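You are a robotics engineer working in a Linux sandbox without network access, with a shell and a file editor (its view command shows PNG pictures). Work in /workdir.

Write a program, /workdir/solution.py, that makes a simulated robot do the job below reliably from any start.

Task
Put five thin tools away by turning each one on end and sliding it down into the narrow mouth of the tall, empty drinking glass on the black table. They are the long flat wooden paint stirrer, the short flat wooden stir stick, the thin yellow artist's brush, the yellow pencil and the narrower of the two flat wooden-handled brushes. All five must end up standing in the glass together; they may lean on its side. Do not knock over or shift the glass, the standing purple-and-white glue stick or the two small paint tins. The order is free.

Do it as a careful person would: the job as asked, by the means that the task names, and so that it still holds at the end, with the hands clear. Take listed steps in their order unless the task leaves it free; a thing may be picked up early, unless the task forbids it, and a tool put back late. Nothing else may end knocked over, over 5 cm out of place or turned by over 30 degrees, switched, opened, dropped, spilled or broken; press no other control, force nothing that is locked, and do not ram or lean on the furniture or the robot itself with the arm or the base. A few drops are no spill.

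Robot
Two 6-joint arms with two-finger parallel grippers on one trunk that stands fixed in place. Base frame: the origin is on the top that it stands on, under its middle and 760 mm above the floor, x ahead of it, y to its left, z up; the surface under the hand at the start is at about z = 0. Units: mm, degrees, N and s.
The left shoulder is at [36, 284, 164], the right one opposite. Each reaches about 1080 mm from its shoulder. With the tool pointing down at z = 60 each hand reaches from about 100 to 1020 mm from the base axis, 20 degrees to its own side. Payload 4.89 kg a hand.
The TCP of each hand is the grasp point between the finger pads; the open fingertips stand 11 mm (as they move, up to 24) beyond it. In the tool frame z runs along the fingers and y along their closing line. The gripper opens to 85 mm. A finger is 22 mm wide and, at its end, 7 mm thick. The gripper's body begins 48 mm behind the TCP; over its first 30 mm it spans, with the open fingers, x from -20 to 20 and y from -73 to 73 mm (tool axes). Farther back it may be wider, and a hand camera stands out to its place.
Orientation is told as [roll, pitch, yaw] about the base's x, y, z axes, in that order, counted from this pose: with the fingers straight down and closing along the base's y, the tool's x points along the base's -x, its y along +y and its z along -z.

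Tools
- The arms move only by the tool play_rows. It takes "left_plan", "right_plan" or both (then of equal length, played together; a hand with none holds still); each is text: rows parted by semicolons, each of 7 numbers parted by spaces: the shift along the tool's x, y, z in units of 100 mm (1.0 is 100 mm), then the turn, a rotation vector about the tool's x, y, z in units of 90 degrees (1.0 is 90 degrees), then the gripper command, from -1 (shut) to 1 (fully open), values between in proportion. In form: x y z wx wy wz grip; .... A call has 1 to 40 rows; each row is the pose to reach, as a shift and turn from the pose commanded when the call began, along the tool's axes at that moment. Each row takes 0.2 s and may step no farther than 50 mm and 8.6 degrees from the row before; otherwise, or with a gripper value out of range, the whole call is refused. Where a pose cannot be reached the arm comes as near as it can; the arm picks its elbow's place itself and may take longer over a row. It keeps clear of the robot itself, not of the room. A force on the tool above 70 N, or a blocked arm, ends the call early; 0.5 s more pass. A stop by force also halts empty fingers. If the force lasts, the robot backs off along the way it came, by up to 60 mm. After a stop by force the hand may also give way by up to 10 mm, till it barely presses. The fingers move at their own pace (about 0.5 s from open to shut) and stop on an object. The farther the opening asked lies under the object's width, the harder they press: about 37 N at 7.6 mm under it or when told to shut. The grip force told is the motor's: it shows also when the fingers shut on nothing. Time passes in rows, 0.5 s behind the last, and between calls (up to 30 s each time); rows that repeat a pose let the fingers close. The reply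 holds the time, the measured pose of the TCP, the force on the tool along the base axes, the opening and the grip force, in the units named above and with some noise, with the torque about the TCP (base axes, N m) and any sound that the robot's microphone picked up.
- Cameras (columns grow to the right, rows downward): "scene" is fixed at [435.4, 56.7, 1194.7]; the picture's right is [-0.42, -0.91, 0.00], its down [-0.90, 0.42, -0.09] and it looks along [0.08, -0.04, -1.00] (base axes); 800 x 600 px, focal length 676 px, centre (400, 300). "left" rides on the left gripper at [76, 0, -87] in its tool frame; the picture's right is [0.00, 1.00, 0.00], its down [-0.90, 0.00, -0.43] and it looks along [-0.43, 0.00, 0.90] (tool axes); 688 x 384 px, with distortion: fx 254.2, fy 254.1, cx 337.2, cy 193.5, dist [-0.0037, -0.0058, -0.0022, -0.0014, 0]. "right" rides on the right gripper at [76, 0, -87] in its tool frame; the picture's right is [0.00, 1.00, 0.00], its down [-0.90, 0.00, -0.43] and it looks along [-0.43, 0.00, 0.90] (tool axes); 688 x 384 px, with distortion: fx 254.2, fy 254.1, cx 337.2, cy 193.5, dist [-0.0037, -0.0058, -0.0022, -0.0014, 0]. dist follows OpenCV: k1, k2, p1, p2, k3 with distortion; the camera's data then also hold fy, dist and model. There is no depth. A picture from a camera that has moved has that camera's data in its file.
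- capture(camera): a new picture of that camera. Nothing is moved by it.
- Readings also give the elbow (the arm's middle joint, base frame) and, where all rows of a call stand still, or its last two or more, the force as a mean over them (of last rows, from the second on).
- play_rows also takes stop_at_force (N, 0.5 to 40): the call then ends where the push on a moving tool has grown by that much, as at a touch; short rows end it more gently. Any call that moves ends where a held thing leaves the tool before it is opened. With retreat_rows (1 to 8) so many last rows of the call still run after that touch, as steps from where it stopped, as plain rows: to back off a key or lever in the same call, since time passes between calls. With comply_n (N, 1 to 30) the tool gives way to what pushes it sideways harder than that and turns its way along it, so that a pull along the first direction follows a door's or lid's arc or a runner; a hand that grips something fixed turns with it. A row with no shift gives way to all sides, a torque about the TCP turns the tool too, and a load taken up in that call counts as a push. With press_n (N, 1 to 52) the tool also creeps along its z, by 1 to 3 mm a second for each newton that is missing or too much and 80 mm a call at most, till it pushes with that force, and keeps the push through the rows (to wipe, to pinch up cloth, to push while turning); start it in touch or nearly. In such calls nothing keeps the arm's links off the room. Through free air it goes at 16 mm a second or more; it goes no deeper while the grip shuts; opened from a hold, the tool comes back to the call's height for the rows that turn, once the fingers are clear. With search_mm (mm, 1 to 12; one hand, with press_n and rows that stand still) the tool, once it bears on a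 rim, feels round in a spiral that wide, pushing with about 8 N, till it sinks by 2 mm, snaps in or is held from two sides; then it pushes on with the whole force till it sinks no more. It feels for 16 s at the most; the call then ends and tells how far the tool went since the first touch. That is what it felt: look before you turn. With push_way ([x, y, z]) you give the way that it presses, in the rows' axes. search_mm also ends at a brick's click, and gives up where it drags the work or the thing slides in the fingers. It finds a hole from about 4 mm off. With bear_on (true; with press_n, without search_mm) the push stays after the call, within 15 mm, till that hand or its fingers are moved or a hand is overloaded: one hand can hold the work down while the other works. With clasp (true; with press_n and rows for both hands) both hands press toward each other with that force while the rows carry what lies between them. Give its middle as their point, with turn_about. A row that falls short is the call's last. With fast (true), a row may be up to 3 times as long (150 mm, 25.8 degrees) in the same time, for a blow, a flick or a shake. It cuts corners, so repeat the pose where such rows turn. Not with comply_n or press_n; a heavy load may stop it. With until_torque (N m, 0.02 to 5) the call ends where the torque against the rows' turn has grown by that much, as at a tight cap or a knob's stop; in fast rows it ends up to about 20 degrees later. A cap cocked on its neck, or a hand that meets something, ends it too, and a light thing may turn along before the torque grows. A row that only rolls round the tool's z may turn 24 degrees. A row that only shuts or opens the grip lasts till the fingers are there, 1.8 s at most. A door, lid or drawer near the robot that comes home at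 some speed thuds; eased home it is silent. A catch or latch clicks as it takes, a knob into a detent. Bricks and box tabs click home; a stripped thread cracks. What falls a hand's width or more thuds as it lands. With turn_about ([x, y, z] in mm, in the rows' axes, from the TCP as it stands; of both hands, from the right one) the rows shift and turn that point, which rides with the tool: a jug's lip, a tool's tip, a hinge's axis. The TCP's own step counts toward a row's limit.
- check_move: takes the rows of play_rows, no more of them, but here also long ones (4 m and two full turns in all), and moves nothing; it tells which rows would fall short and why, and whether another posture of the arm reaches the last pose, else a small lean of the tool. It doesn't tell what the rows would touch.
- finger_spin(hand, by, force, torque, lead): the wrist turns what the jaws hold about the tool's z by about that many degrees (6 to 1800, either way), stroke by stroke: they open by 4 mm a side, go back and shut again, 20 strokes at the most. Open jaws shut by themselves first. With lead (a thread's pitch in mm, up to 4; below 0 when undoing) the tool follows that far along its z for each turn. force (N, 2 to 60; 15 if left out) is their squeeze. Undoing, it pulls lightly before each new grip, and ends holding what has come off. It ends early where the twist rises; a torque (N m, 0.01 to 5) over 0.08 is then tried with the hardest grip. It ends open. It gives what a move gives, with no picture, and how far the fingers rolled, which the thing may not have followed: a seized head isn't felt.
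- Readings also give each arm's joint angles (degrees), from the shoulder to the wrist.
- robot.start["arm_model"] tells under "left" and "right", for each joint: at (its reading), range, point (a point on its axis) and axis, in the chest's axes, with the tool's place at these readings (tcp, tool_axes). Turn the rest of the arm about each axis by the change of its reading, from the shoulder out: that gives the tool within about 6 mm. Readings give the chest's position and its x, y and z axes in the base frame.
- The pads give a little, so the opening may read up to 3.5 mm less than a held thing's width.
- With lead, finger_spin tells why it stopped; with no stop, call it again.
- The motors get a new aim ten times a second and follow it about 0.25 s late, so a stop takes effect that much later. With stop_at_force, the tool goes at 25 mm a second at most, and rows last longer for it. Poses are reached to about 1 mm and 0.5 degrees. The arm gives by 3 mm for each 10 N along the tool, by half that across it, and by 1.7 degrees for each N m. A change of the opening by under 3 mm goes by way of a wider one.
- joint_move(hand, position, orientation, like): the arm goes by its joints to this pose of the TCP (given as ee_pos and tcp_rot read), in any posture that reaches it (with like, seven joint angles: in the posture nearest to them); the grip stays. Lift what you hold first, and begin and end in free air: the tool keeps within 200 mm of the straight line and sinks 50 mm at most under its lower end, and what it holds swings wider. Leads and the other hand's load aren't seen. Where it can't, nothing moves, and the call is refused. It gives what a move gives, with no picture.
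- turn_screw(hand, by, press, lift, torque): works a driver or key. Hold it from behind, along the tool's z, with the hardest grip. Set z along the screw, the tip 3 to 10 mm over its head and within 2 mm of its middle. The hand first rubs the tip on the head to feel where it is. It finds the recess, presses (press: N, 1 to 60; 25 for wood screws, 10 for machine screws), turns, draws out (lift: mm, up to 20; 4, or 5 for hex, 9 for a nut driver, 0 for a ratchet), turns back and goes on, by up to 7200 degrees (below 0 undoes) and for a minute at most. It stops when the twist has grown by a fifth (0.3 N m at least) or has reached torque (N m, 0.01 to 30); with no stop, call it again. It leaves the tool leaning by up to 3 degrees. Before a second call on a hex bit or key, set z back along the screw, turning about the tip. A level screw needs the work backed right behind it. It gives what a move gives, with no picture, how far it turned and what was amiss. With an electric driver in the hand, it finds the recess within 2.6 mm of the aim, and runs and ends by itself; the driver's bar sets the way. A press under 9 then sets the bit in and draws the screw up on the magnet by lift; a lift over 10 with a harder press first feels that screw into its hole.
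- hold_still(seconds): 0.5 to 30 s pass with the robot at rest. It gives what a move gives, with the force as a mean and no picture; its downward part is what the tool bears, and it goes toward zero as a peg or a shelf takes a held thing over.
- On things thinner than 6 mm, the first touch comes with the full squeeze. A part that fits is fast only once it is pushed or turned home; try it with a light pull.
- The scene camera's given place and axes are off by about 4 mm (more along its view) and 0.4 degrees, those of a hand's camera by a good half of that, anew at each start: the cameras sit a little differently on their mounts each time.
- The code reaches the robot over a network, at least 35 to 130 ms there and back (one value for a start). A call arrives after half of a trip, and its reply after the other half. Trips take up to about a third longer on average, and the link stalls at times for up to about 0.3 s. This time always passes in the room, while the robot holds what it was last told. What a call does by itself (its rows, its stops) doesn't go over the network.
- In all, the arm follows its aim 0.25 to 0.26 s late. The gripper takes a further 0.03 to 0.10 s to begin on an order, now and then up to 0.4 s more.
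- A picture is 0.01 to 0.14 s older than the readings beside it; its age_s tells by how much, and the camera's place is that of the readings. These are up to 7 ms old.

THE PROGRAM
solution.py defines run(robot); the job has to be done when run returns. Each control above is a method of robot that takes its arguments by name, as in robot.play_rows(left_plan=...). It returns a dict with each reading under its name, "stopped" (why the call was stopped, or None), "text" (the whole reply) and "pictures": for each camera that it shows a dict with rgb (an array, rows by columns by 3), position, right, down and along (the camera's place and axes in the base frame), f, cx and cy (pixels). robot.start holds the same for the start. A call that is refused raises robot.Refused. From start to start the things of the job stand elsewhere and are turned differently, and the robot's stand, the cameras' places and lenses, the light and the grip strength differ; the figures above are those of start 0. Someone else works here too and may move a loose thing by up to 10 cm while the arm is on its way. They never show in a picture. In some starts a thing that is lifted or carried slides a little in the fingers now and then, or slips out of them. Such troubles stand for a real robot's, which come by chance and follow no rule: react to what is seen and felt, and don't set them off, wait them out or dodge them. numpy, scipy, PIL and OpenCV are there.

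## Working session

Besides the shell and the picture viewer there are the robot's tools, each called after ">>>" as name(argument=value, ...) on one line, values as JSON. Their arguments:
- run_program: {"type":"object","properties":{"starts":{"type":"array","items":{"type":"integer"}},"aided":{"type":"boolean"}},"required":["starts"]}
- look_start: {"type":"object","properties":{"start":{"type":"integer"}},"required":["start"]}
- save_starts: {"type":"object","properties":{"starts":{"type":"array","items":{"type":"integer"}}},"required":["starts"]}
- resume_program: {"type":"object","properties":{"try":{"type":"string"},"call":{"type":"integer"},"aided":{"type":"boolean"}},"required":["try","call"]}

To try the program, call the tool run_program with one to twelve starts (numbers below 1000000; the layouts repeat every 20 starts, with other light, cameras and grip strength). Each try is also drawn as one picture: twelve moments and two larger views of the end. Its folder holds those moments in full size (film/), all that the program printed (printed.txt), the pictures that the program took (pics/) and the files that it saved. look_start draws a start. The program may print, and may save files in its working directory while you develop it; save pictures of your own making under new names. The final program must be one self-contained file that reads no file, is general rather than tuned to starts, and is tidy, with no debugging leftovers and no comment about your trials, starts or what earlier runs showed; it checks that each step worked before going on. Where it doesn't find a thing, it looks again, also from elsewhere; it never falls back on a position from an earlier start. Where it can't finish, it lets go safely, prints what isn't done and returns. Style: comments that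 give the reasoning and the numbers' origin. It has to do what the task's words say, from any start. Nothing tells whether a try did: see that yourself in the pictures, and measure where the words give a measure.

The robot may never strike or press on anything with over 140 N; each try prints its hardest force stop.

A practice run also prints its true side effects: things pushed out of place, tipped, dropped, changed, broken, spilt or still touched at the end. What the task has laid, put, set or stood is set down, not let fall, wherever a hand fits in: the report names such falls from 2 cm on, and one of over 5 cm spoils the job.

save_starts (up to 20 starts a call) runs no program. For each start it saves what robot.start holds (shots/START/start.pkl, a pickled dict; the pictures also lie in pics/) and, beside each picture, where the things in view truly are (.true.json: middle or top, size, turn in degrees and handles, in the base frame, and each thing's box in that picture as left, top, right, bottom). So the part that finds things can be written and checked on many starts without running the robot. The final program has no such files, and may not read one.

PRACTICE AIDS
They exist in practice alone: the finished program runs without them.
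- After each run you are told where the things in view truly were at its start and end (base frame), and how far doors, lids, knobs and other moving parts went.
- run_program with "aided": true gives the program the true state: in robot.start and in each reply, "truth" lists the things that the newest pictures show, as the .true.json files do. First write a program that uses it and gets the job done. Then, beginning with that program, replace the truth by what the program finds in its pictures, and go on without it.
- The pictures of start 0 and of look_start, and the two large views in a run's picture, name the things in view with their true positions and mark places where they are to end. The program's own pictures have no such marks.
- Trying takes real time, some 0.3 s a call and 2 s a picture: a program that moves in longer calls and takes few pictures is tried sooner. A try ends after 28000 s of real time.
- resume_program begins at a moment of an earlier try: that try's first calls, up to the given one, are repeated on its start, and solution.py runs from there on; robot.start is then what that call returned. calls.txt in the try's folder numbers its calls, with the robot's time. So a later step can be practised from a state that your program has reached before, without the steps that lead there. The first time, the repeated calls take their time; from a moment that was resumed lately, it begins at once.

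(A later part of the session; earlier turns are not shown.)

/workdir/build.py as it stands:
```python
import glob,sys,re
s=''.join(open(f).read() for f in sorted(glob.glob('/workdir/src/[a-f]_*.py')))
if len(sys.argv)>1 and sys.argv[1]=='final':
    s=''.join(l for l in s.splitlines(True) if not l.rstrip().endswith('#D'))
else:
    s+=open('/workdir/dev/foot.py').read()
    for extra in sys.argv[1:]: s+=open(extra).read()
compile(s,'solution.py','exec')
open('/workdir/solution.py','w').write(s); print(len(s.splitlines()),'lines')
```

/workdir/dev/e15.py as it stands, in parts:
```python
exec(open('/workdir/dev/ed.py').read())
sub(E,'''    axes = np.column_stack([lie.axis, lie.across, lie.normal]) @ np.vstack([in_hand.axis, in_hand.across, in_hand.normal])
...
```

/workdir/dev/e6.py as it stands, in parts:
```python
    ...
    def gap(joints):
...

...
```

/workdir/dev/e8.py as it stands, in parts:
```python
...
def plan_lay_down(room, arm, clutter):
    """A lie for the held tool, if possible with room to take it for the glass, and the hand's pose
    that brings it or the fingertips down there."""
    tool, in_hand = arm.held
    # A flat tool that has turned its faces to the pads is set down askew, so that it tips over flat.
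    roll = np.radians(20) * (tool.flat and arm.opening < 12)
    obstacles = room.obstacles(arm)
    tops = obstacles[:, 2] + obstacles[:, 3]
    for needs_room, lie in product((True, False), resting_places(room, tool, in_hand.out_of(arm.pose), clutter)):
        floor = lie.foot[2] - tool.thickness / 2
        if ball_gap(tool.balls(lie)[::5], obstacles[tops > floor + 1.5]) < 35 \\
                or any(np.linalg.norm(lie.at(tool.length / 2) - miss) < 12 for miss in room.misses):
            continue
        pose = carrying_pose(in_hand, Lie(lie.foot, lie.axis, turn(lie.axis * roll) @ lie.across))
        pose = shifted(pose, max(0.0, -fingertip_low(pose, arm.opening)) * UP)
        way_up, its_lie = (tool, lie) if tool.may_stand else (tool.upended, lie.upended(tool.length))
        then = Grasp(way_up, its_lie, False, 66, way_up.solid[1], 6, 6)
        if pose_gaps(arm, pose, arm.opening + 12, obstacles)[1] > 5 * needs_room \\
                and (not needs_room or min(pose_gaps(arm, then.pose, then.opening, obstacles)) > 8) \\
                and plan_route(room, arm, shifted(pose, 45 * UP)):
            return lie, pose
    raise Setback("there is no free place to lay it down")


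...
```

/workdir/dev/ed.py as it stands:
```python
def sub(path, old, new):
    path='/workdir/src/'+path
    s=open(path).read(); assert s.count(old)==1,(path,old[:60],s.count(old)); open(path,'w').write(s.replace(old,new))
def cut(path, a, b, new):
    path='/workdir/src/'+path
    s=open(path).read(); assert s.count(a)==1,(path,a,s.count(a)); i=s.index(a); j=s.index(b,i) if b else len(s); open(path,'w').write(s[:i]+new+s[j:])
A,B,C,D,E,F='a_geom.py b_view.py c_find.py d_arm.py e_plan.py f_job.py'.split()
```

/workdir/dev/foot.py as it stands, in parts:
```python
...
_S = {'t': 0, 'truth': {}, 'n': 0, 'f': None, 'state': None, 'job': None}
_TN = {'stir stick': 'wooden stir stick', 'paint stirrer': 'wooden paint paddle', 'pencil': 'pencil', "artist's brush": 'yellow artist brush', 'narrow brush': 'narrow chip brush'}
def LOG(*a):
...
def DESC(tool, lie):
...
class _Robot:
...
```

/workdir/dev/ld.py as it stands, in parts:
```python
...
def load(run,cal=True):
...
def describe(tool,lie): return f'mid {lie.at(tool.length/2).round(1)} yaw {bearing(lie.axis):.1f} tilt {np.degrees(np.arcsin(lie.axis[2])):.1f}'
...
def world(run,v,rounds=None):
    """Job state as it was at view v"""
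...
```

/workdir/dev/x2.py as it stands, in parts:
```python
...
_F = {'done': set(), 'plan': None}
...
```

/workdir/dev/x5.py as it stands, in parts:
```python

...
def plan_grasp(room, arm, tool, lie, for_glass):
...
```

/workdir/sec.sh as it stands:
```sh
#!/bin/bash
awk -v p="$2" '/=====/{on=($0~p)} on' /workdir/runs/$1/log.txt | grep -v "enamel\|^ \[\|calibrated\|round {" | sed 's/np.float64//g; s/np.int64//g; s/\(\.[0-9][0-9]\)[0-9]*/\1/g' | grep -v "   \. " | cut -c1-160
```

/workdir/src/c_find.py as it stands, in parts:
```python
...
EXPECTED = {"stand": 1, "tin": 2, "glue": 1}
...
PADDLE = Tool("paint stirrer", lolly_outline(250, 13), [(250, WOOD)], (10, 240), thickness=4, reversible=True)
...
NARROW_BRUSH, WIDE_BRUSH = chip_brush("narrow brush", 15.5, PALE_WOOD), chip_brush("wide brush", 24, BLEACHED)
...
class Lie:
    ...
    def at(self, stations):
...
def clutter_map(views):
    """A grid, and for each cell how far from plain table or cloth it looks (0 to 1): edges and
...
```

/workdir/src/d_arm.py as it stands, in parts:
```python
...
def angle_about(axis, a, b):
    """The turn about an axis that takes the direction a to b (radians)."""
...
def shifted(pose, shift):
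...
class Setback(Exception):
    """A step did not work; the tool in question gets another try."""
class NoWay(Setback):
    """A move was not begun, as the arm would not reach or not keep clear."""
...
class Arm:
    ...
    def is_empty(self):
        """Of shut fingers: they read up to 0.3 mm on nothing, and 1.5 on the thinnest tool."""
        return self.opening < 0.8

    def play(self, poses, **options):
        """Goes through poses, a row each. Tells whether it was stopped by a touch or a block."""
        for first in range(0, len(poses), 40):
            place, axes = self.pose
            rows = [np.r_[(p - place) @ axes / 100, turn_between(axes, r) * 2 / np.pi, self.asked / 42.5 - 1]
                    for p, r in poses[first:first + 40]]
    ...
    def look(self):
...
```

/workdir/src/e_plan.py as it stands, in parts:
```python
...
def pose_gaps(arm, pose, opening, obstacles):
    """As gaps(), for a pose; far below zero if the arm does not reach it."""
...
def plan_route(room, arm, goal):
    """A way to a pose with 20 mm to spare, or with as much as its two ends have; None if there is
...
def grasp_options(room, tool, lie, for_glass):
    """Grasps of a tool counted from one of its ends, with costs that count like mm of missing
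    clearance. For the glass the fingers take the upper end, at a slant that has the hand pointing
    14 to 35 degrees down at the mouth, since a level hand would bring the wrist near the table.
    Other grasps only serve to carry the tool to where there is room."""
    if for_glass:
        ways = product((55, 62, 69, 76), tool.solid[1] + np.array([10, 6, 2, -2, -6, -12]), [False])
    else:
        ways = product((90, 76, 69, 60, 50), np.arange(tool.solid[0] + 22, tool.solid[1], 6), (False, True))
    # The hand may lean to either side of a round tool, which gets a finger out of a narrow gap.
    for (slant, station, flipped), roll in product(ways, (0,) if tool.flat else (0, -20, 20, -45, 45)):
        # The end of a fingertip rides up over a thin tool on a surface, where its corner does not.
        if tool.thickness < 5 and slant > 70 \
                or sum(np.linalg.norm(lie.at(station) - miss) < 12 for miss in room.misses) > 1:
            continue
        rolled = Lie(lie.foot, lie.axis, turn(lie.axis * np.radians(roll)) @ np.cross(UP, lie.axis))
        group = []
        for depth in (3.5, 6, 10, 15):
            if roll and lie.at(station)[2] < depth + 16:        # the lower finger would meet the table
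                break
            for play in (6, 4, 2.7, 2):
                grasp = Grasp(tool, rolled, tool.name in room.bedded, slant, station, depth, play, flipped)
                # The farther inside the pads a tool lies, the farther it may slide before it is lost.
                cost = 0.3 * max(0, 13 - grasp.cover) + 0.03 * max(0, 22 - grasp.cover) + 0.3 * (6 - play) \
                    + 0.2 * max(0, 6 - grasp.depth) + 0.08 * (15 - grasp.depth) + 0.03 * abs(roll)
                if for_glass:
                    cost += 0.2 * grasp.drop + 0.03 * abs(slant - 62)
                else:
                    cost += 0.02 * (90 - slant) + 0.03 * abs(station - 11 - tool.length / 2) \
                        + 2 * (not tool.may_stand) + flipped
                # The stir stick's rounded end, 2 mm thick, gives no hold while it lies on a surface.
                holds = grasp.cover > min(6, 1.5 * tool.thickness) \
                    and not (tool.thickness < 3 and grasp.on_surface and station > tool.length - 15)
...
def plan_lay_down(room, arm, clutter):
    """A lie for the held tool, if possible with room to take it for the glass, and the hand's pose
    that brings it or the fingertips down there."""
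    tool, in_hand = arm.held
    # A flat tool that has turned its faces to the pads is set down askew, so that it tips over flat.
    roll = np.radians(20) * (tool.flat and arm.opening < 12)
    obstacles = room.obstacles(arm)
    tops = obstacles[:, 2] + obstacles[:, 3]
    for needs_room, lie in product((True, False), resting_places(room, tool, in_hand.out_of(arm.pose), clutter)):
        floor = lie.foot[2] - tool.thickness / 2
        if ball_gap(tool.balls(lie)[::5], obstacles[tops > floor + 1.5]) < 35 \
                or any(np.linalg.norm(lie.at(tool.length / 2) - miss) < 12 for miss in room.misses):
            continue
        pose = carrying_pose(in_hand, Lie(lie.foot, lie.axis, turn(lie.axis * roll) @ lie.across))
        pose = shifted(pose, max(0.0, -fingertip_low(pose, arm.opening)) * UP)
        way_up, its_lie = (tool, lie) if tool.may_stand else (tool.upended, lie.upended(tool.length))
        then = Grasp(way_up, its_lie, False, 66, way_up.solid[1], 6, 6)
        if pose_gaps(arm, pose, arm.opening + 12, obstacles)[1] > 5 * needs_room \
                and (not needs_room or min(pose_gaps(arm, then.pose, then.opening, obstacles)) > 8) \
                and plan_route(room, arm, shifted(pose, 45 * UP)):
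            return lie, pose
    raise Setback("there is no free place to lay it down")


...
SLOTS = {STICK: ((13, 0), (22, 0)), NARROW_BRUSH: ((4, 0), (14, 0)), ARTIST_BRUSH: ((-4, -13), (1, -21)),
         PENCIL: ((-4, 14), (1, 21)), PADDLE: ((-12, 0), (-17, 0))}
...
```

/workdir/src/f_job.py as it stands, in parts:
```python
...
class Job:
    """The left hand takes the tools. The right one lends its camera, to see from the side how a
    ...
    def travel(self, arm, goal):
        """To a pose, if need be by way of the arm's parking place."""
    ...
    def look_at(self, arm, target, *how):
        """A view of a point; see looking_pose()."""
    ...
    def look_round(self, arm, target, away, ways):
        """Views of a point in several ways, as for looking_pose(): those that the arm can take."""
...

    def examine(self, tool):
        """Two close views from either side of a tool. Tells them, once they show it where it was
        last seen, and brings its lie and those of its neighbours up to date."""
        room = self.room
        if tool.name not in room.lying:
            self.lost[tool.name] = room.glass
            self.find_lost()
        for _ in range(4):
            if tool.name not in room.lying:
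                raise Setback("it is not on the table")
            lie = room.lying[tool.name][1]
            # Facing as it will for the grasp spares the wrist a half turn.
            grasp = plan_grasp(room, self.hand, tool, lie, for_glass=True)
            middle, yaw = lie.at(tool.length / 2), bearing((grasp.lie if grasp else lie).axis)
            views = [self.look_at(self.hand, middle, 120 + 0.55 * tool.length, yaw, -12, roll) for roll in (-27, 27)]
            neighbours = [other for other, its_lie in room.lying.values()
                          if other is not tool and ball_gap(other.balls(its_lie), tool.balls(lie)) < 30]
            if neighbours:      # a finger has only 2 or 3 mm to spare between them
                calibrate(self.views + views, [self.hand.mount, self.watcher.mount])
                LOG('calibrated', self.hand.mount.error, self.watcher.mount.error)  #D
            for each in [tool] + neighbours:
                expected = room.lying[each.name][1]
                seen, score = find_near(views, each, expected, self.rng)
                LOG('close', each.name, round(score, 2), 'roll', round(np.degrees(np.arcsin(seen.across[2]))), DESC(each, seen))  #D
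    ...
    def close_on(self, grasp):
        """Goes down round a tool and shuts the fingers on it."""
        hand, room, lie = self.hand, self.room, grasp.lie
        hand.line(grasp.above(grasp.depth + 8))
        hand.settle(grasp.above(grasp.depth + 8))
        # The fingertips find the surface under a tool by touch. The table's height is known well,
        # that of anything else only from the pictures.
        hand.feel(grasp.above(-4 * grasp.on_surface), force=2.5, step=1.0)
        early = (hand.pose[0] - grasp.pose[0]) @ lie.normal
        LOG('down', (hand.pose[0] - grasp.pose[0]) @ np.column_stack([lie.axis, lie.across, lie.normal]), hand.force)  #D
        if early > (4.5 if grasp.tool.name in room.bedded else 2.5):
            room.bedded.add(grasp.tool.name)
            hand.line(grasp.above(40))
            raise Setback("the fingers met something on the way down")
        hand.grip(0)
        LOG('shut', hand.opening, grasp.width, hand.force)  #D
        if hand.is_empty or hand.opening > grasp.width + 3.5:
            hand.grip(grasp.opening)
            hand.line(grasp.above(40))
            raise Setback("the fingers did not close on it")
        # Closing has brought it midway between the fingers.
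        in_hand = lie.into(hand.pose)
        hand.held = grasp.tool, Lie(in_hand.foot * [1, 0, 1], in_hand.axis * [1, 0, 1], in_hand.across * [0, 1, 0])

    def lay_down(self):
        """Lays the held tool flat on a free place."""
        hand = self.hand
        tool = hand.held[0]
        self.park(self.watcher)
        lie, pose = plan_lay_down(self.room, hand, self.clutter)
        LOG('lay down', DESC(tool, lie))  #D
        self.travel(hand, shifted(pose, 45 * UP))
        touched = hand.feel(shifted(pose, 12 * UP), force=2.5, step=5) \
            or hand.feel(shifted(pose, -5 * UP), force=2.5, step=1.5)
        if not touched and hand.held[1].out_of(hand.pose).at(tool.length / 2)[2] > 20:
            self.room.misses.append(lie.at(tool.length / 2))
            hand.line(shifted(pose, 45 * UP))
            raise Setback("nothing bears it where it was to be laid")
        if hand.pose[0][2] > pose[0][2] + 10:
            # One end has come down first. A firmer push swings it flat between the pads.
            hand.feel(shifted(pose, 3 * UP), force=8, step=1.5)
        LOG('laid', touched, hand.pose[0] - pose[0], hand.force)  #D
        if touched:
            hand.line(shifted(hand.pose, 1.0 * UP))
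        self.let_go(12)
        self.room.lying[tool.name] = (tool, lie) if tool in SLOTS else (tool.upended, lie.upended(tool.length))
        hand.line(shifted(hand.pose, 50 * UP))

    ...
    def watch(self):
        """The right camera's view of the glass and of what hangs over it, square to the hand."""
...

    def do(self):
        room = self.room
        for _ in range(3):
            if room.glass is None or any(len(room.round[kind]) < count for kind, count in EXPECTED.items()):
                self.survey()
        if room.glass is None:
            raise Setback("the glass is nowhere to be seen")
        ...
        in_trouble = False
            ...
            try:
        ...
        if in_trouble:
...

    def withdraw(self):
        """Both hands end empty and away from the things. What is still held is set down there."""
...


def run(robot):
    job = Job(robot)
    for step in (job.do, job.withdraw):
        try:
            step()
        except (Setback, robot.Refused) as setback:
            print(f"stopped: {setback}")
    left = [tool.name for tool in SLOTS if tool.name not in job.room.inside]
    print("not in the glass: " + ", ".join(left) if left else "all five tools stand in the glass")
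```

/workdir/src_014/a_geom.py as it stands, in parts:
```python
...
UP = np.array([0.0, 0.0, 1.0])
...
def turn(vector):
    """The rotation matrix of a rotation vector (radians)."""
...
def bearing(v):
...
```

```bash
cd /workdir; cp -r src src_016; grep -h "close narrow brush" runs/01[3-7]*/log.txt | awk '$0~/tilt 2[0-9]/ {print $7}' | sort -n | uniq -c | tr '\n' ';'; echo
cat > /tmp/e1.py <<'EOF'
exec(open('/workdir/dev/ed.py').read())
sub(D,'''        return self.opening < 0.8
''','''        return self.opening < 0.8

    @property
    def holds_by_faces(self):
        """Whether a flat tool has turned over between the pads: each is wider than 12 mm, and thinner."""
        return self.held[0].flat and self.opening < 12
''')
sub(E,'''    # The hand may lean to either side of a round tool, which gets a finger out of a narrow gap.
    for (slant, station, flipped), roll in product(ways, (0,) if tool.flat else (0, -20, 20, -45, 45)):
''','''    # The hand may lean to either side of a round tool, which gets a finger out of a narrow gap. It
    # leans with a flat one that lies clearly askew, as the squeeze would turn that over.
    askew = np.degrees(np.arcsin(lie.across[2]) * np.sign(lie.normal[2]))
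    askew = askew if tool.flat and 14 < abs(askew) < 40 else 0
    for (slant, station, flipped), roll in product(ways, {askew, 0} if tool.flat else (0, -20, 20, -45, 45)):
''')
sub(E,"0.08 * (15 - grasp.depth) + 0.03 * abs(roll)","0.08 * (15 - grasp.depth) \\\n                    + (0.15 if tool.flat else 0.03) * abs(roll - askew)")
sub(E,'''    # A flat tool that has turned its faces to the pads is set down askew, so that it tips over flat.
    roll = np.radians(20) * (tool.flat and arm.opening < 12)
''','''    # A flat tool that has turned over is set down askew on its edge, so that it tips over flat.
    roll = np.radians(20) * arm.holds_by_faces
''')
sub(E,'''        if pose_gaps(arm, pose, arm.opening + 12, obstacles)[1] > 5 * needs_room \\
                and (not needs_room or min(pose_gaps(arm, then.pose, then.opening, obstacles)) > 8) \\
                and plan_route(room, arm, shifted(pose, 45 * UP)):
''','''        if needs_room:
            fits = pose_gaps(arm, pose, arm.opening + 12, obstacles)[1] > 5 \\
                and min(pose_gaps(arm, then.pose, then.opening, obstacles)) > 8
        else:       # the place is bare, so the hand can do without most of its 12 mm over the table
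            fits = pose_gaps(arm, shifted(pose, 10 * UP), arm.opening + 12, obstacles)[1] > 0
        if fits and plan_route(room, arm, shifted(pose, 45 * UP)):
''')
sub(F,'''    def examine(self, tool):
        """Two close views from either side of a tool. Tells them, once they show it where it was
        last seen, and brings its lie and those of its neighbours up to date."""
''','''    def close_views(self, tool):
        """Views from either side of a lying tool. Its height shows only between views that are well
        apart round its axis, so where one side is blocked, more are taken from the other."""
        lie = self.room.lying[tool.name][1]
        # Facing as it will for the grasp spares the wrist a half turn.
        grasp = plan_grasp(self.room, self.hand, tool, lie, for_glass=True)
        middle, yaw = lie.at(tool.length / 2), bearing((grasp.lie if grasp else lie).axis)
        views = []
        for roll in (-27, 27, -50, 50, 0):
            views += self.look_round(self.hand, middle, 120 + 0.55 * tool.length, [(yaw, -12, roll)])
            sides = [angle_about(lie.axis, UP, view.eye - middle) for view in views]
            if views and np.ptp(sides) > np.radians(20):
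                break
        if not views:
            raise NoWay("the camera has no place to look from")
        return views

    def examine(self, tool):
        """Tells close views of a tool, once they show it where it was last seen, and brings its lie
        and those of its neighbours up to date."""
''')
sub(F,'''            lie = room.lying[tool.name][1]
            # Facing as it will for the grasp spares the wrist a half turn.
            grasp = plan_grasp(room, self.hand, tool, lie, for_glass=True)
            middle, yaw = lie.at(tool.length / 2), bearing((grasp.lie if grasp else lie).axis)
            views = [self.look_at(self.hand, middle, 120 + 0.55 * tool.length, yaw, -12, roll) for roll in (-27, 27)]
''','''            lie, views = room.lying[tool.name][1], self.close_views(tool)
''')
sub(F,'''        if hand.is_empty or hand.opening > grasp.width + 3.5:
''','''        # A fold of the cloth reads up to 2.5 mm, and no tool that little unless it stood on its edge.
        on_edge = abs(room.lying[grasp.tool.name][1].across[2]) > 0.5
        if not (0.7 * min(grasp.tool.thickness, 4) if on_edge else 3) < hand.opening < grasp.width + 3.5:
''')
sub(F,'''        lie, pose = plan_lay_down(self.room, hand, self.clutter)
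        LOG('lay down', DESC(tool, lie))  #D
        self.travel(hand, shifted(pose, 45 * UP))
''','''        while True:     # once more if it turns over on the way
            by_faces = hand.holds_by_faces
            lie, pose = plan_lay_down(self.room, hand, self.clutter)
            LOG('lay down', DESC(tool, lie))  #D
            self.travel(hand, shifted(pose, 45 * UP))
            if by_faces or not hand.holds_by_faces:
                break
''')
sub(F,'''        hand = self.hand
        views = [self.watch(), hand.look()]
        tool, in_hand = hand.held
''','''        hand = self.hand
        views = [self.watch(), hand.look()]
        if hand.holds_by_faces:
            raise Setback("it has turned over in the fingers")
        tool, in_hand = hand.held
''')
cut(F,'''    def do(self):''','''    def withdraw(self):''','''    def attempt(self, title, step, *arguments):
        """Tells whether a step went through."""
        try:
            step(*arguments)
        except (Setback, self.robot.Refused) as setback:
            print(f"{title}: {setback}")
            LOG('SETBACK', setback)  #D
            return False
        return True

    def do(self):
        room = self.room
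        for _ in range(3):
            if room.glass is None or any(len(room.round[kind]) < count for kind, count in EXPECTED.items()):
                self.attempt("looking round", self.survey)
        if room.glass is None:
            raise Setback("the glass is nowhere to be seen")
        # Six tries for each tool, and four more at the end, when the others are out of its way.
        for tool in [tool for tries in (6, 4) for tool in SLOTS for _ in range(tries)]:
            if tool.name not in room.inside: LOG('=====', tool.name)  #D
            if tool.name in room.inside or self.attempt(tool.name, self.put_away, tool):
                continue
            if not any(self.attempt("recovering", self.recover) for _ in range(5)) and self.hand.held:
                raise Setback("the hand does not come free")

''')
sub(F,'''    for step in (job.do, job.withdraw):
        try:
            step()
        except (Setback, robot.Refused) as setback:
            print(f"stopped: {setback}")
''','''    job.attempt("stopped", job.do)
    job.attempt("withdrawing", job.withdraw)
''')
EOF
python3 /tmp/e1.py && python3 build.py final && python3 dev/lint.py
```

```text
      1 6;      2 7;      8 8;      3 9;      2 16;      5 17;      2 18;
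1801 lines
undefined top self
undefined top lie
unused global run
unused def run
```

```bash
cd /workdir; cat > /tmp/e2.py <<'EOF'
exec(open('/workdir/dev/ed.py').read())
sub(F,"        while True:     # once more if it turns over on the way\n","        for _ in range(2):      # once more if it turns over on the way\n")
sub(F,"            if by_faces or not hand.holds_by_faces:\n","            if hand.holds_by_faces == by_faces:\n")
EOF
python3 /tmp/e2.py; grep -A9 "close narrow brush .* roll 1[5-9]" runs/01[3-7]*/log.txt | grep "close narrow\|grasp" | sed 's/np.float64//g; s/\(\.[0-9][0-9]\)[0-9]*/\1/g' | cut -c1-190; ls runs/017_start112 | grep -n "examine\|take" | tail -12
```

```text
runs/013_start19/log.txt: 245.4 close narrow brush 0.47 roll 18 mid [ 381.1 -187.7   48.5] yaw -5.6 tilt 26.1  || true [382.0, -188.0, 46.0] -6.0 26
runs/013_start19/log.txt- 245.4 grasp False True (False, 76, np.int64(98), 3.5, 2, False) 3.5 roll 0 cover 22.7 drop 62.3 ((2.17), (25.27))
runs/013_start7/log.txt: 412.6 close narrow brush 0.47 roll 16 mid [ 380.8 -188.2   48.2] yaw -5.8 tilt 25.7  || true [382.0, -188.0, 46.0] -6.0 26
runs/013_start7/log.txt- 412.6 grasp False True (False, 76, np.int64(98), 3.5, 2, False) 3.5 roll 0 cover 22.7 drop 62.3 ((2.11), (25.70))
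runs/014_start1/log.txt: 490.2 close narrow brush 0.47 roll 17 mid [ 381.  -188.2   48.5] yaw -5.9 tilt 26.2  || true [382.0, -188.0, 46.0] -6.0 26
runs/014_start1/log.txt- 490.2 grasp False True (False, 76, np.int64(98), 3.5, 2, False) 3.5 roll 0 cover 22.7 drop 62.3 ((2.24), (25.38))
runs/014_start18/log.txt: 408.1 close narrow brush 0.43 roll 17 mid [ 380.7 -238.    47.5] yaw -5.8 tilt 25.9  || true [382.0, -238.0, 46.0] -6.0 26
runs/014_start18/log.txt- 408.1 grasp False True (False, 76, np.int64(98), 3.5, 2, False) 3.5 roll 0 cover 22.7 drop 62.3 ((2.18), (25.26))
runs/014_start19/log.txt: 422.1 close narrow brush 0.47 roll 18 mid [ 381.  -188.1   47.7] yaw -5.6 tilt 25.9  || true [382.0, -188.0, 46.0] -6.0 26
runs/014_start19/log.txt- 422.1 grasp False True (False, 76, np.int64(98), 3.5, 2, False) 3.5 roll 0 cover 22.7 drop 62.3 ((2.06), (24.85))
runs/014_start7/log.txt: 313.5 close narrow brush 0.48 roll 17 mid [ 381.4 -188.1   48.4] yaw -5.7 tilt 25.8  || true [382.0, -188.0, 46.0] -6.0 26
runs/014_start7/log.txt- 313.5 grasp False True (False, 76, np.int64(98), 3.5, 2, False) 3.5 roll 0 cover 22.7 drop 62.3 ((2.43), (25.33))
runs/015_start108/log.txt: 454.3 close narrow brush 0.36 roll 16 mid [438.3  42.    6.3] yaw -57.4 tilt -0.3  || true [438.0, 43.0, 5.0] -58.0 0
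runs/015_start108/log.txt- 454.3 grasp False True (False, 90, np.int64(116), 3.5, 6, False) 2.5 roll 0 cover 22.0 drop 45.0 ((48.96), (27.10))
runs/015_start116/log.txt: 447.1 close narrow brush 0.42 roll 17 mid [ 381.  -187.9   48.4] yaw -5.7 tilt 25.9  || true [382.0, -188.0, 46.0] -6.0 26
runs/015_start116/log.txt- 447.1 grasp False True (False, 76, np.int64(98), 3.5, 2, False) 3.5 roll 0 cover 22.7 drop 62.3 ((2.00), (25.26))
runs/017_start113/log.txt: 201.2 close narrow brush 0.47 roll 17 mid [ 381.  -188.    48.6] yaw -5.8 tilt 26.0  || true [382.0, -188.0, 46.0] -6.0 26
runs/017_start113/log.txt- 201.2 grasp False True (False, 76, np.int64(98), 3.5, 2, False) 3.5 roll 0 cover 22.7 drop 62.3 ((2.47), (25.60))
runs/017_start118/log.txt: 200.8 close narrow brush 0.46 roll 16 mid [ 380.8 -238.1   48.9] yaw -5.8 tilt 25.8  || true [382.0, -238.0, 46.0] -6.0 26
runs/017_start118/log.txt- 200.8 grasp False True (False, 76, np.int64(98), 3.5, 2, False) 3.5 roll 0 cover 22.7 drop 62.3 ((2.57), (25.60))
286:752_examine.pkl
287:754_examine.pkl
288:758_take.pkl
289:768_take.pkl
294:781_examine.pkl
295:783_examine.pkl
296:787_take.pkl
297:793_take.pkl
298:801_examine.pkl
299:803_examine.pkl
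300:808_take.pkl
301:817_take.pkl
```

```bash
cd /workdir; cat > /tmp/e3.py <<'EOF'
exec(open('/workdir/dev/ed.py').read())
sub(E,"    # leans with a flat one that lies clearly askew, as the squeeze would turn that over.\n","    # leans with a thin blade that lies clearly askew, as the squeeze would turn that over.\n")
sub(E,"askew = askew if tool.flat and 14 < abs(askew) < 40 else 0","askew = askew if tool.thickness < 5 and 10 < abs(askew) < 40 else 0")
EOF
python3 /tmp/e3.py; cat > /tmp/t1.py <<'EOF'
exec(open('/workdir/dev/ld.py').read())
run='/workdir/runs/017_start112'
V=load(run); T={v.tag:v for v in V}
v=T['787_take']; job=world(run,v); tool,lie=job.room.lying['paint stirrer']
print(describe(tool,lie),lie.across)
for fg in (True,False):
    t=time.time(); g=plan_grasp(job.room,job.hand,tool,lie,fg)
    print(fg, g and (g.choices,g.lie.across, g.lie.across@lie.across),time.time()-t)
v=T['817_take']; job=world(run,v); print(job.hand.opening, job.hand.held[0].name)
job.clutter=clutter_map([v for v in V if 'survey' in v.tag][:13])
t=time.time(); lie,pose=plan_lay_down(job.room,job.hand,job.clutter); print(describe(PADDLE,lie),pose,time.time()-t)
run='/workdir/runs/017_start111'
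V=load(run); v=V[-1]; print(v.tag); job=world(run,v); print(job.hand.opening, job.hand.held[0].name)
job.clutter=clutter_map([v for v in V if 'survey' in v.tag][:13])
t=time.time(); lie,pose=plan_lay_down(job.room,job.hand,job.clutter); print(describe(NARROW_BRUSH,lie),pose,time.time()-t)
EOF
python3 /tmp/t1.py
```

```text
cal None [array([ 2.13, -0.54, -1.85,  0.62,  0.05,  0.4 ]), array([-2.27,  1.75,  2.95, -0.02, -0.54, -0.05])] 3.779240608215332
mid [525.6  17.3  38.8] yaw -106.2 tilt 16.2 [ 0.94 -0.18  0.3 ]
True None 0.8535060882568359
False ((False, 69, np.int64(134), 15, 6, False), array([ 0.94, -0.19,  0.29]), np.float64(0.9999151237410845)) 0.41530299186706543
4.2 paint stirrer
mid [346. -48.   2.] yaw 73.1 tilt 0.0 (array([383.11,  56.16,  24.76]), array([[-0.1 , -0.9 , -0.43],
       [-0.89,  0.27, -0.36],
       [ 0.44,  0.34, -0.83]])) 1.2429120540618896
cal None [array([0.96, 0.46, 0.96, 0.08, 0.85, 0.26]), array([ 0.13, -2.47, -3.71,  0.92,  0.66, -0.92])] 3.3378725051879883
203_take
1.7 narrow brush
mid [346.  24.   3.] yaw -105.1 tilt -0.0 (array([315.61, -57.11,  25.55]), array([[-0.01,  0.91,  0.42],
       [ 0.79, -0.24,  0.56],
       [ 0.61,  0.34, -0.72]])) 3.9554123878479004
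```

```bash
cd /workdir; cat > dev/x6.py <<'EOF'

# stop early once a tool is on the floor (nothing more to learn)
_f6 = _Robot.play_rows
def _faulty6(s, **k):
    if any(t['centre'][2] < -300 and n in _TN.values() for n, t in _S['truth'].items()) and not _F.get('gave'):
        _F['gave'] = True
        for n, tn in _TN.items():
            if _S['truth'].get(tn, {'centre': [0, 0, 0]})['centre'][2] < -300:
                _F['floor'] = n
    return _f6(s, **k)
_Robot.play_rows = _faulty6
_pa6 = Job.put_away
def _put6(self, tool):
    if _F.get('floor') == tool.name: return
    return _pa6(self, tool)
Job.put_away = _put6
EOF
python3 build.py dev/x2.py dev/x5.py dev/x6.py
```

```text
1950 lines
```

>>> run_program(starts=[111,112,114,107], aided=true)

```text
start 111: the program ran to its end; ended at 1061 s after 412 calls; force stops 0; side effects: none; picture: runs/018_start111/film.png
truly, at the start (base frame, mm): wooden paint paddle middle [500.0, 230.0, 74.0], turned -90.0 degrees; tall glass middle [580.0, 120.0, 75.0], turned -90.0 degrees; round display stand middle [604.0, -166.0, 34.0], turned -90.0 degrees; yellow artist brush middle [375.0, -164.0, 42.0], turned 0.0 degrees; pencil middle [666.0, 230.0, 4.0], turned -1.0 degrees; narrow chip brush middle [382.0, -188.0, 46.0], turned -6.0 degrees; wooden stir stick middle [830.0, 50.0, 73.0], turned -90.0 degrees; glue stick middle [960.0, 182.0, 49.0], turned 95.0 degrees; gold glitter paint flip lid middle [565.0, -57.0, 159.0], turned to -0.0 degrees (shut 0.0, open 150.0); black bottle cap middle [565.0, -57.0, 148.0], turned -93.0 degrees; silver glitter paint flip lid middle [589.0, -88.0, 159.0], turned to -0.0 degrees (shut 0.0, open 150.0); black bottle cap middle [589.0, -88.0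, 148.0], turned -76.0 degrees; small enamel tin middle [500.0, 230.0, 36.0], turned -90.0 degrees; brown jar lid middle [661.0, -140.0, 185.0], turned -89.0 degrees; gold paint flip lid middle [611.0, -222.0, 159.0], turned to -0.0 degrees (shut 0.0, open 150.0); gold glitter paint bottle middle [565.0, -57.0, 107.0], turned -93.0 degrees
truly, at the end (base frame, mm): wooden paint paddle middle [562.0, 133.0, 138.0], turned -35.0 degrees; tall glass middle [580.0, 120.0, 75.0], turned -90.0 degrees; round display stand middle [604.0, -166.0, 34.0], turned -90.0 degrees; yellow artist brush middle [569.0, 103.0, 104.0], turned -103.0 degrees; pencil middle [596.0, 131.0, 100.0], turned 167.0 degrees; narrow chip brush middle [594.0, 112.0, 111.0], turned -26.0 degrees; wooden stir stick middle [599.0, 110.0, 89.0], turned 151.0 degrees; glue stick middle [960.0, 182.0, 49.0], turned 95.0 degrees; old picture on canvas middle [365.0, 485.0, 9.0], turned -90.0 degrees; pearl paint flip lid middle [585.0, -268.0, 159.0], turned to -0.0 degrees (shut 0.0, open 150.0); black bottle cap middle [586.0, -268.0, 148.0], turned -86.0 degrees; white rag middle [414.0, -344.0, 10.0]; rinsing jar middle [500.0, -630.0, 58.0], turned -90.0 degrees; silver paint flip lid middle [630.0, -285.0, 159.0], turned to -0.0 degrees (shut 0.0, open 150.0); black bottle cap middle [630.0, -285.0, 148.0], turned -70.0 degrees; pearl paint bottle middle [586.0, -268.0, 107.0], turned -86.0 degrees
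truly, parts that move: gold glitter paint flip lid turns from 0 (shut) to 150 (open) degrees: -0 at the start, -0 to -0 on the way, -0 at the end; silver glitter paint flip lid turns from 0 (shut) to 150 (open) degrees: -0 at the start, -0 to -0 on the way, -0 at the end; gold paint flip lid turns from 0 (shut) to 150 (open) degrees: -0 at the start, -0 to -0 on the way, -0 at the end; pearl paint flip lid turns from 0 (shut) to 150 (open) degrees: -0 at the start, -0 to -0 on the way, -0 at the end; silver paint flip lid turns from 0 (shut) to 150 (open) degrees: -0 at the start, -0 to -0 on the way, -0 at the end
narrow brush: it slipped out of the fingers
pencil: it slipped out of the fingers
paint stirrer: it slipped out of the fingers
all five tools stand in the glass

start 112: the program ran to its end; ended at 1209 s after 487 calls; force stops 0; side effects: pencil on the floor; stir paddle was dropped, not set down; pencil was dropped, not set down; picture: runs/018_start112/film.png
truly, at the start (base frame, mm): wooden paint paddle middle [500.0, 180.0, 74.0], turned -90.0 degrees; tall glass middle [596.0, 106.0, 75.0], turned 90.0 degrees; round display stand middle [604.0, -216.0, 34.0], turned -90.0 degrees; yellow artist brush middle [375.0, -214.0, 42.0], turned 0.0 degrees; pencil middle [733.0, 153.0, 4.0], turned 74.0 degrees; narrow chip brush middle [382.0, -238.0, 46.0], turned -6.0 degrees; wooden stir stick middle [830.0, 0.0, 73.0], turned -90.0 degrees; glue stick middle [963.0, -9.0, 49.0], turned -26.0 degrees; brown jar lid middle [661.0, -190.0, 185.0], turned -89.0 degrees; silver glitter paint flip lid middle [589.0, -138.0, 159.0], turned to -0.0 degrees (shut 0.0, open 150.0); gold paint flip lid middle [611.0, -272.0, 159.0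], turned to -0.0 degrees (shut 0.0, open 150.0); gold glitter paint flip lid middle [565.0, -107.0, 159.0], turned to -0.0 degrees (shut 0.0, open 150.0); black bottle cap middle [589.0, -138.0, 148.0], turned -76.0 degrees; pearl paint flip lid middle [585.0, -318.0, 159.0], turned to -0.0 degrees (shut 0.0, open 150.0); black bottle cap middle [611.0, -272.0, 148.0], turned -98.0 degrees; black bottle cap middle [565.0, -107.0, 148.0], turned -93.0 degrees
truly, at the end (base frame, mm): wooden paint paddle middle [577.0, 117.0, 139.0], turned 137.0 degrees; tall glass middle [596.0, 106.0, 75.0], turned 90.0 degrees; round display stand middle [604.0, -216.0, 34.0], turned -90.0 degrees; yellow artist brush middle [606.0, 101.0, 100.0], turned -89.0 degrees; narrow chip brush middle [604.0, 108.0, 111.0], turned -8.0 degrees; wooden stir stick middle [607.0, 95.0, 87.0], turned -163.0 degrees; glue stick middle [963.0, -9.0, 49.0], turned -26.0 degrees; pearl paint flip lid middle [585.0, -318.0, 159.0], turned to -0.0 degrees (shut 0.0, open 150.0); black bottle cap middle [586.0, -318.0, 148.0], turned -86.0 degrees; old picture on canvas middle [365.0, 435.0, 9.0], turned -90.0 degrees; wide chip brush middle [382.0, -284.0, 42.0], turned -10.0 degrees; white rag middle [418.0, -401.0, 10.0]; silver paint flip lid middle [630.0, -335.0, 159.0], turned to -0.0 degrees (shut 0.0, open 150.0); black bottle cap middle [630.0, -335.0, 148.0], turned -70.0 degrees; gold paint flip lid middle [611.0, -272.0, 159.0], turned to -0.0 degrees (shut 0.0, open 150.0); pearl paint bottle middle [585.0, -318.0, 107.0], turned -86.0 degrees
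truly, parts that move: silver glitter paint flip lid turns from 0 (shut) to 150 (open) degrees: -0 at the start, -0 to -0 on the way, -0 at the end; gold paint flip lid turns from 0 (shut) to 150 (open) degrees: -0 at the start, -0 to -0 on the way, -0 at the end; gold glitter paint flip lid turns from 0 (shut) to 150 (open) degrees: -0 at the start, -0 to -0 on the way, -0 at the end; pearl paint flip lid turns from 0 (shut) to 150 (open) degrees: -0 at the start, -0 to -0 on the way, -0 at the end; silver paint flip lid turns from 0 (shut) to 150 (open) degrees: -0 at the start, -0 to -0 on the way, -0 at the end
artist's brush: it slipped out of the fingers
pencil: it slipped out of the fingers
paint stirrer: it slipped out of the fingers
paint stirrer: it slipped out of the fingers
paint stirrer: the fingers did not close on it
paint stirrer: it slipped out of the fingers
not in the glass: pencil

start 114: the program ran to its end; ended at 2263 s after 828 calls; force stops 0; side effects: none; picture: runs/018_start114/film.png
truly, at the start (base frame, mm): wooden paint paddle middle [450.0, 230.0, 74.0], turned -90.0 degrees; tall glass middle [559.0, 118.0, 75.0], turned 87.0 degrees; round display stand middle [554.0, -166.0, 34.0], turned -90.0 degrees; yellow artist brush middle [325.0, -164.0, 42.0], turned 0.0 degrees; pencil middle [602.0, 266.0, 4.0], turned -31.0 degrees; narrow chip brush middle [332.0, -188.0, 46.0], turned -6.0 degrees; wooden stir stick middle [780.0, 50.0, 73.0], turned -90.0 degrees; glue stick middle [958.0, 212.0, 49.0], turned 0.0 degrees; gold glitter paint flip lid middle [515.0, -57.0, 159.0], turned to -0.0 degrees (shut 0.0, open 150.0); black bottle cap middle [515.0, -57.0, 148.0], turned -93.0 degrees; silver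 glitter paint flip lid middle [539.0, -88.0, 159.0], turned to -0.0 degrees (shut 0.0, open 150.0); black bottle cap middle [539.0, -88.0, 148.0], turned -76.0 degrees; brown jar lid middle [611.0, -140.0, 185.0], turned -89.0 degrees; gold paint flip lid middle [561.0, -222.0, 159.0], turned to -0.0 degrees (shut 0.0, open 150.0); gold glitter paint bottle middle [515.0, -57.0, 107.0], turned -93.0 degrees; black bottle cap middle [561.0, -222.0, 148.0], turned -98.0 degrees
truly, at the end (base frame, mm): wooden paint paddle middle [540.0, 129.0, 139.0], turned -34.0 degrees; tall glass middle [559.0, 118.0, 75.0], turned 87.0 degrees; round display stand middle [554.0, -166.0, 34.0], turned -90.0 degrees; yellow artist brush middle [557.0, 99.0, 103.0], turned -47.0 degrees; pencil middle [575.0, 130.0, 100.0], turned -22.0 degrees; narrow chip brush middle [571.0, 111.0, 121.0], turned -30.0 degrees; glue stick middle [958.0, 212.0, 49.0], turned 0.0 degrees; pearl paint flip lid middle [535.0, -268.0, 159.0], turned to -0.0 degrees (shut 0.0, open 150.0); black bottle cap middle [536.0, -268.0, 148.0], turned -86.0 degrees; old picture on canvas middle [315.0, 485.0, 9.0], turned -90.0 degrees; silver paint flip lid middle [580.0, -285.0, 159.0], turned to -0.0 degrees (shut 0.0, open 150.0); black bottle cap middle [580.0, -285.0, 148.0], turned -70.0 degrees; rinsing jar middle [450.0, -630.0, 58.0], turned -90.0 degrees; white rag middle [362.0, -341.0, 10.0]; pearl paint bottle middle [536.0, -268.0, 107.0], turned -86.0 degrees; gold paint flip lid middle [561.0, -222.0, 159.0], turned to -0.0 degrees (shut 0.0, open 150.0)
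truly, parts that move: gold glitter paint flip lid turns from 0 (shut) to 150 (open) degrees: -0 at the start, -0 to -0 on the way, -0 at the end; silver glitter paint flip lid turns from 0 (shut) to 150 (open) degrees: -0 at the start, -0 to -0 on the way, -0 at the end; gold paint flip lid turns from 0 (shut) to 150 (open) degrees: -0 at the start, -0 to -0 on the way, -0 at the end; pearl paint flip lid turns from 0 (shut) to 150 (open) degrees: -0 at the start, -0 to -0 on the way, -0 at the end; silver paint flip lid turns from 0 (shut) to 150 (open) degrees: -0 at the start, -0 to -0 on the way, -0 at the end
stir stick: it slipped out of the fingers
narrow brush: it slipped out of the fingers
narrow brush: it is not on the table
narrow brush: it is not on the table
narrow brush: it is not on the table
narrow brush: it is not on the table
narrow brush: it is not on the table
pencil: it slipped out of the fingers
narrow brush: it is not on the table
narrow brush: it is not on the table
narrow brush: it is not on the table
narrow brush: it is not on the table
not in the glass: narrow brush

start 107: the program ran to its end; ended at 1909 s after 680 calls; force stops 0; side effects: pencil on the floor; pencil was dropped, not set down; picture: runs/018_start107/film.png
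truly, at the start (base frame, mm): wooden paint paddle middle [500.0, 230.0, 74.0], turned -90.0 degrees; tall glass middle [613.0, 192.0, 75.0], turned 106.0 degrees; round display stand middle [604.0, -166.0, 34.0], turned -90.0 degrees; yellow artist brush middle [375.0, -164.0, 42.0], turned 0.0 degrees; pencil middle [758.0, 252.0, 4.0], turned 138.0 degrees; narrow chip brush middle [382.0, -188.0, 46.0], turned -6.0 degrees; wooden stir stick middle [830.0, 50.0, 73.0], turned -90.0 degrees; glue stick middle [885.0, 173.0, 49.0], turned 131.0 degrees; brown jar lid middle [661.0, -140.0, 185.0], turned -89.0 degrees; silver glitter paint flip lid middle [589.0, -88.0, 159.0], turned to -0.0 degrees (shut 0.0, open 150.0); gold paint flip lid middle [611.0, -222.0, 159.0], turned to -0.0 degrees (shut 0.0, open 150.0); gold glitter paint flip lid middle [565.0, -57.0, 159.0], turned to -0.0 degrees (shut 0.0, open 150.0); black bottle cap middle [589.0, -88.0, 148.0], turned -76.0 degrees; black bottle cap middle [611.0, -222.0, 148.0], turned -98.0 degrees; black bottle cap middle [565.0, -57.0, 148.0], turned -93.0 degrees; pearl paint flip lid middle [585.0, -268.0, 159.0], turned to -0.0 degrees (shut 0.0, open 150.0)
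truly, at the end (base frame, mm): wooden paint paddle middle [593.0, 201.0, 139.0], turned -5.0 degrees; tall glass middle [613.0, 192.0, 75.0], turned 106.0 degrees; round display stand middle [604.0, -166.0, 34.0], turned -90.0 degrees; yellow artist brush middle [625.0, 188.0, 102.0], turned 13.0 degrees; narrow chip brush middle [618.0, 187.0, 110.0], turned -63.0 degrees; wooden stir stick middle [632.0, 181.0, 89.0], turned 138.0 degrees; glue stick middle [885.0, 173.0, 49.0], turned 131.0 degrees; old picture on canvas middle [365.0, 485.0, 9.0], turned -90.0 degrees; pearl paint flip lid middle [585.0, -268.0, 159.0], turned to -0.0 degrees (shut 0.0, open 150.0); black bottle cap middle [586.0, -268.0, 148.0], turned -86.0 degrees; white rag middle [418.0, -351.0, 10.0]; rinsing jar middle [500.0, -630.0, 58.0], turned -90.0 degrees; wide chip brush middle [380.0, -235.0, 41.0], turned -9.0 degrees; silver paint flip lid middle [630.0, -285.0, 159.0], turned to -0.0 degrees (shut 0.0, open 150.0); black bottle cap middle [630.0, -285.0, 148.0], turned -70.0 degrees; pearl paint bottle middle [586.0, -268.0, 107.0], turned -86.0 degrees
truly, parts that move: silver glitter paint flip lid turns from 0 (shut) to 150 (open) degrees: -0 at the start, -0 to -0 on the way, -0 at the end; gold paint flip lid turns from 0 (shut) to 150 (open) degrees: -0 at the start, -0 to -0 on the way, -0 at the end; gold glitter paint flip lid turns from 0 (shut) to 150 (open) degrees: -0 at the start, -0 to -0 on the way, -0 at the end; pearl paint flip lid turns from 0 (shut) to 150 (open) degrees: -0 at the start, -0 to -0 on the way, -0 at the end; silver paint flip lid turns from 0 (shut) to 150 (open) degrees: -0 at the start, -0 to -0 on the way, -0 at the end
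stir stick: it slipped out of the fingers
narrow brush: it slipped out of the fingers
narrow brush: it is not on the table
narrow brush: it is not on the table
narrow brush: it is not on the table
narrow brush: it is not on the table
narrow brush: it is not on the table
artist's brush: it slipped out of the fingers
pencil: it slipped out of the fingers
not in the glass: pencil
```

```bash
cd /workdir; f(){ sed 's/_faulty[0-9]*<//g; s/np.float64//g' runs/$1/log.txt | grep -v "   \. \|calibrated\|round {\|^ \[\|spot " | sed 's/\(\.[0-9][0-9]\)[0-9]*/\1/g' | cut -c1-170 | uniq; }; f 018_start114 | awk '/===== narrow/{on=1} on' | sed -n 18,62p; echo ......; f 018_start107 | awk '/INJECT narrow/{on=1} on' | head -70
```

```text
 418.2 close narrow brush 0.42 roll 0 mid [274.7 -11.7   4.6] yaw 74.3 tilt 0.1  || true [273.0, -13.0, 5.0] 74.0 4
 418.2 slide [ 2.71  9.63 27.  ] 0.0 [-38.51  10.83   0.  ]
 439.6       TRUE yellow artist brush [304.0, -159.0, 37.0] -2.0 23 [-1.0, 75.0]
 439.6       TRUE narrow chip brush [242.0, -3.0, 5.0] 75.0 1 [-1.0, 11.0]
 439.6       TRUE wide chip brush [321.0, -237.0, 6.0] -17.0 4 [-1.0, 14.0]
 440.8       TRUE narrow chip brush [244.0, -2.0, 5.0] 77.0 1 [0.0, 11.0]
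 450.2 close narrow brush 0.4 roll 0 mid [244.9  -0.6   4.7] yaw 76.7 tilt -0.1  || true [244.0, -2.0, 5.0] 77.0 1
 468.1 wide 0.15 mid [175.8  10.9   7.4] yaw 83.5 tilt 2.7 [-0.82  0.12 -0.56]
 486.4 close narrow brush 0.41 roll 1 mid [245.   -0.7   4.9] yaw 76.8 tilt -0.1  || true [244.0, -2.0, 5.0] 77.0 1
 486.4 grasp True True (False, 76, np.int64(162), 3.5, 6, False) 2.5 roll 0 cover 19.3 drop 0.0 ((152.87), (23.79))
 491.9 last look 0.4 0.39 [-0.69 -0.16  0.    0.07 -0.33 -0.  ]
 491.9 final lie mid [244.7  -1.1   3. ] yaw 76.7 tilt 0.0  || true [244.0, -2.0, 5.0] 77.0 1
 497.4 down [-0.68 -0.22 -0.45] [-0.6  1.1  1. ]
 499.0 shut 31.9 31.0 [-1.  -0.4  1.5]
 500.0       TRUE narrow chip brush [244.0, -2.0, 28.0] 77.0 1 [22.0, 33.0]
 500.0 way out [0. 0. 0.]
 501.2       TRUE narrow chip brush [244.0, -3.0, 54.0] 77.0 1 [48.0, 59.0]
 501.2 way in 0.0 ab [[ 4.    0.  ]
 509.4       TRUE narrow chip brush [578.0, 108.0, 286.0] -32.0 87 [189.0, 383.0]
 516.4 glass check 0.33 [ 1.07 -0.11] [(229.0)]
 523.0 in hand 0.33 [0.31, 0.37] [-0.37  0.04  1.26 -0.35  0.03  3.91] mid [577.8 108.2 286.8] yaw -29.9 tilt 86.8  || true [578.0, 108.0, 286.0] -32.0 87
 523.0 way in 0.0 ab [[ 4.    0.  ]
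 525.2       TRUE narrow chip brush [580.0, 107.0, 273.0] -34.0 86 [176.0, 370.0]
 525.2 INJECT narrow brush entry 0.73
 526.8       TRUE narrow chip brush [569.0, 113.0, 122.0] -30.0 72 [28.0, 215.0]
 526.8       TRUE wooden stir stick [562.0, 114.0, 85.0] 155.0 109 [14.0, 157.0]
 528.6 SETBACK it slipped out of the fingers
 665.5 glass after [559.18 119.29] 0.37
 665.5 newcomer narrow brush 0.31 False mid [566.6 113.7 108.2] yaw -29.1 tilt 72.1  || true [569.0, 113.0, 122.0] -30.0 72
 665.5 standing stir stick 0.15 0.06 False mid [570.5 111.2  86.4] yaw -136.3 tilt 80.5  || true [562.0, 114.0, 85.0] 155.0 109
 665.5 ===== narrow brush
 803.2 glass after [559.5  119.53] 0.40
 803.2 newcomer narrow brush 0.29 False mid [569.9 113.4 107.3] yaw -33.7 tilt 70.3  || true [569.0, 113.0, 122.0] -30.0 72
 803.2 standing stir stick 0.13 0.06 False mid [571.4 112.8  86.9] yaw -166.6 tilt 84.4  || true [562.0, 114.0, 85.0] 155.0 109
 803.2 SETBACK it is not on the table
 808.2 ===== narrow brush
 941.8 glass after [559.11 118.63] 0.38
 941.8 newcomer narrow brush 0.31 False mid [565.5 114.3 108.6] yaw -26.3 tilt 72.9  || true [569.0, 113.0, 122.0] -30.0 72
 941.8 standing stir stick 0.18 0.06 False mid [563.9 120.8  83.9] yaw -20.5 tilt 72.1  || true [562.0, 114.0, 85.0] 155.0 109
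 941.8 SETBACK it is not on the table
 946.8 ===== narrow brush
1081.5 glass after [559.1  119.55] 0.40
1081.5 newcomer narrow brush 0.29 False mid [568.6 112.6 107.3] yaw -32.6 tilt 70.6  || true [569.0, 113.0, 122.0] -30.0 72
1081.5 standing stir stick 0.19 0.06 False mid [563.2 120.1  83.6] yaw -22.2 tilt 71.9  || true [562.0, 114.0, 85.0] 155.0 109
1081.5 SETBACK it is not on the table
......
```

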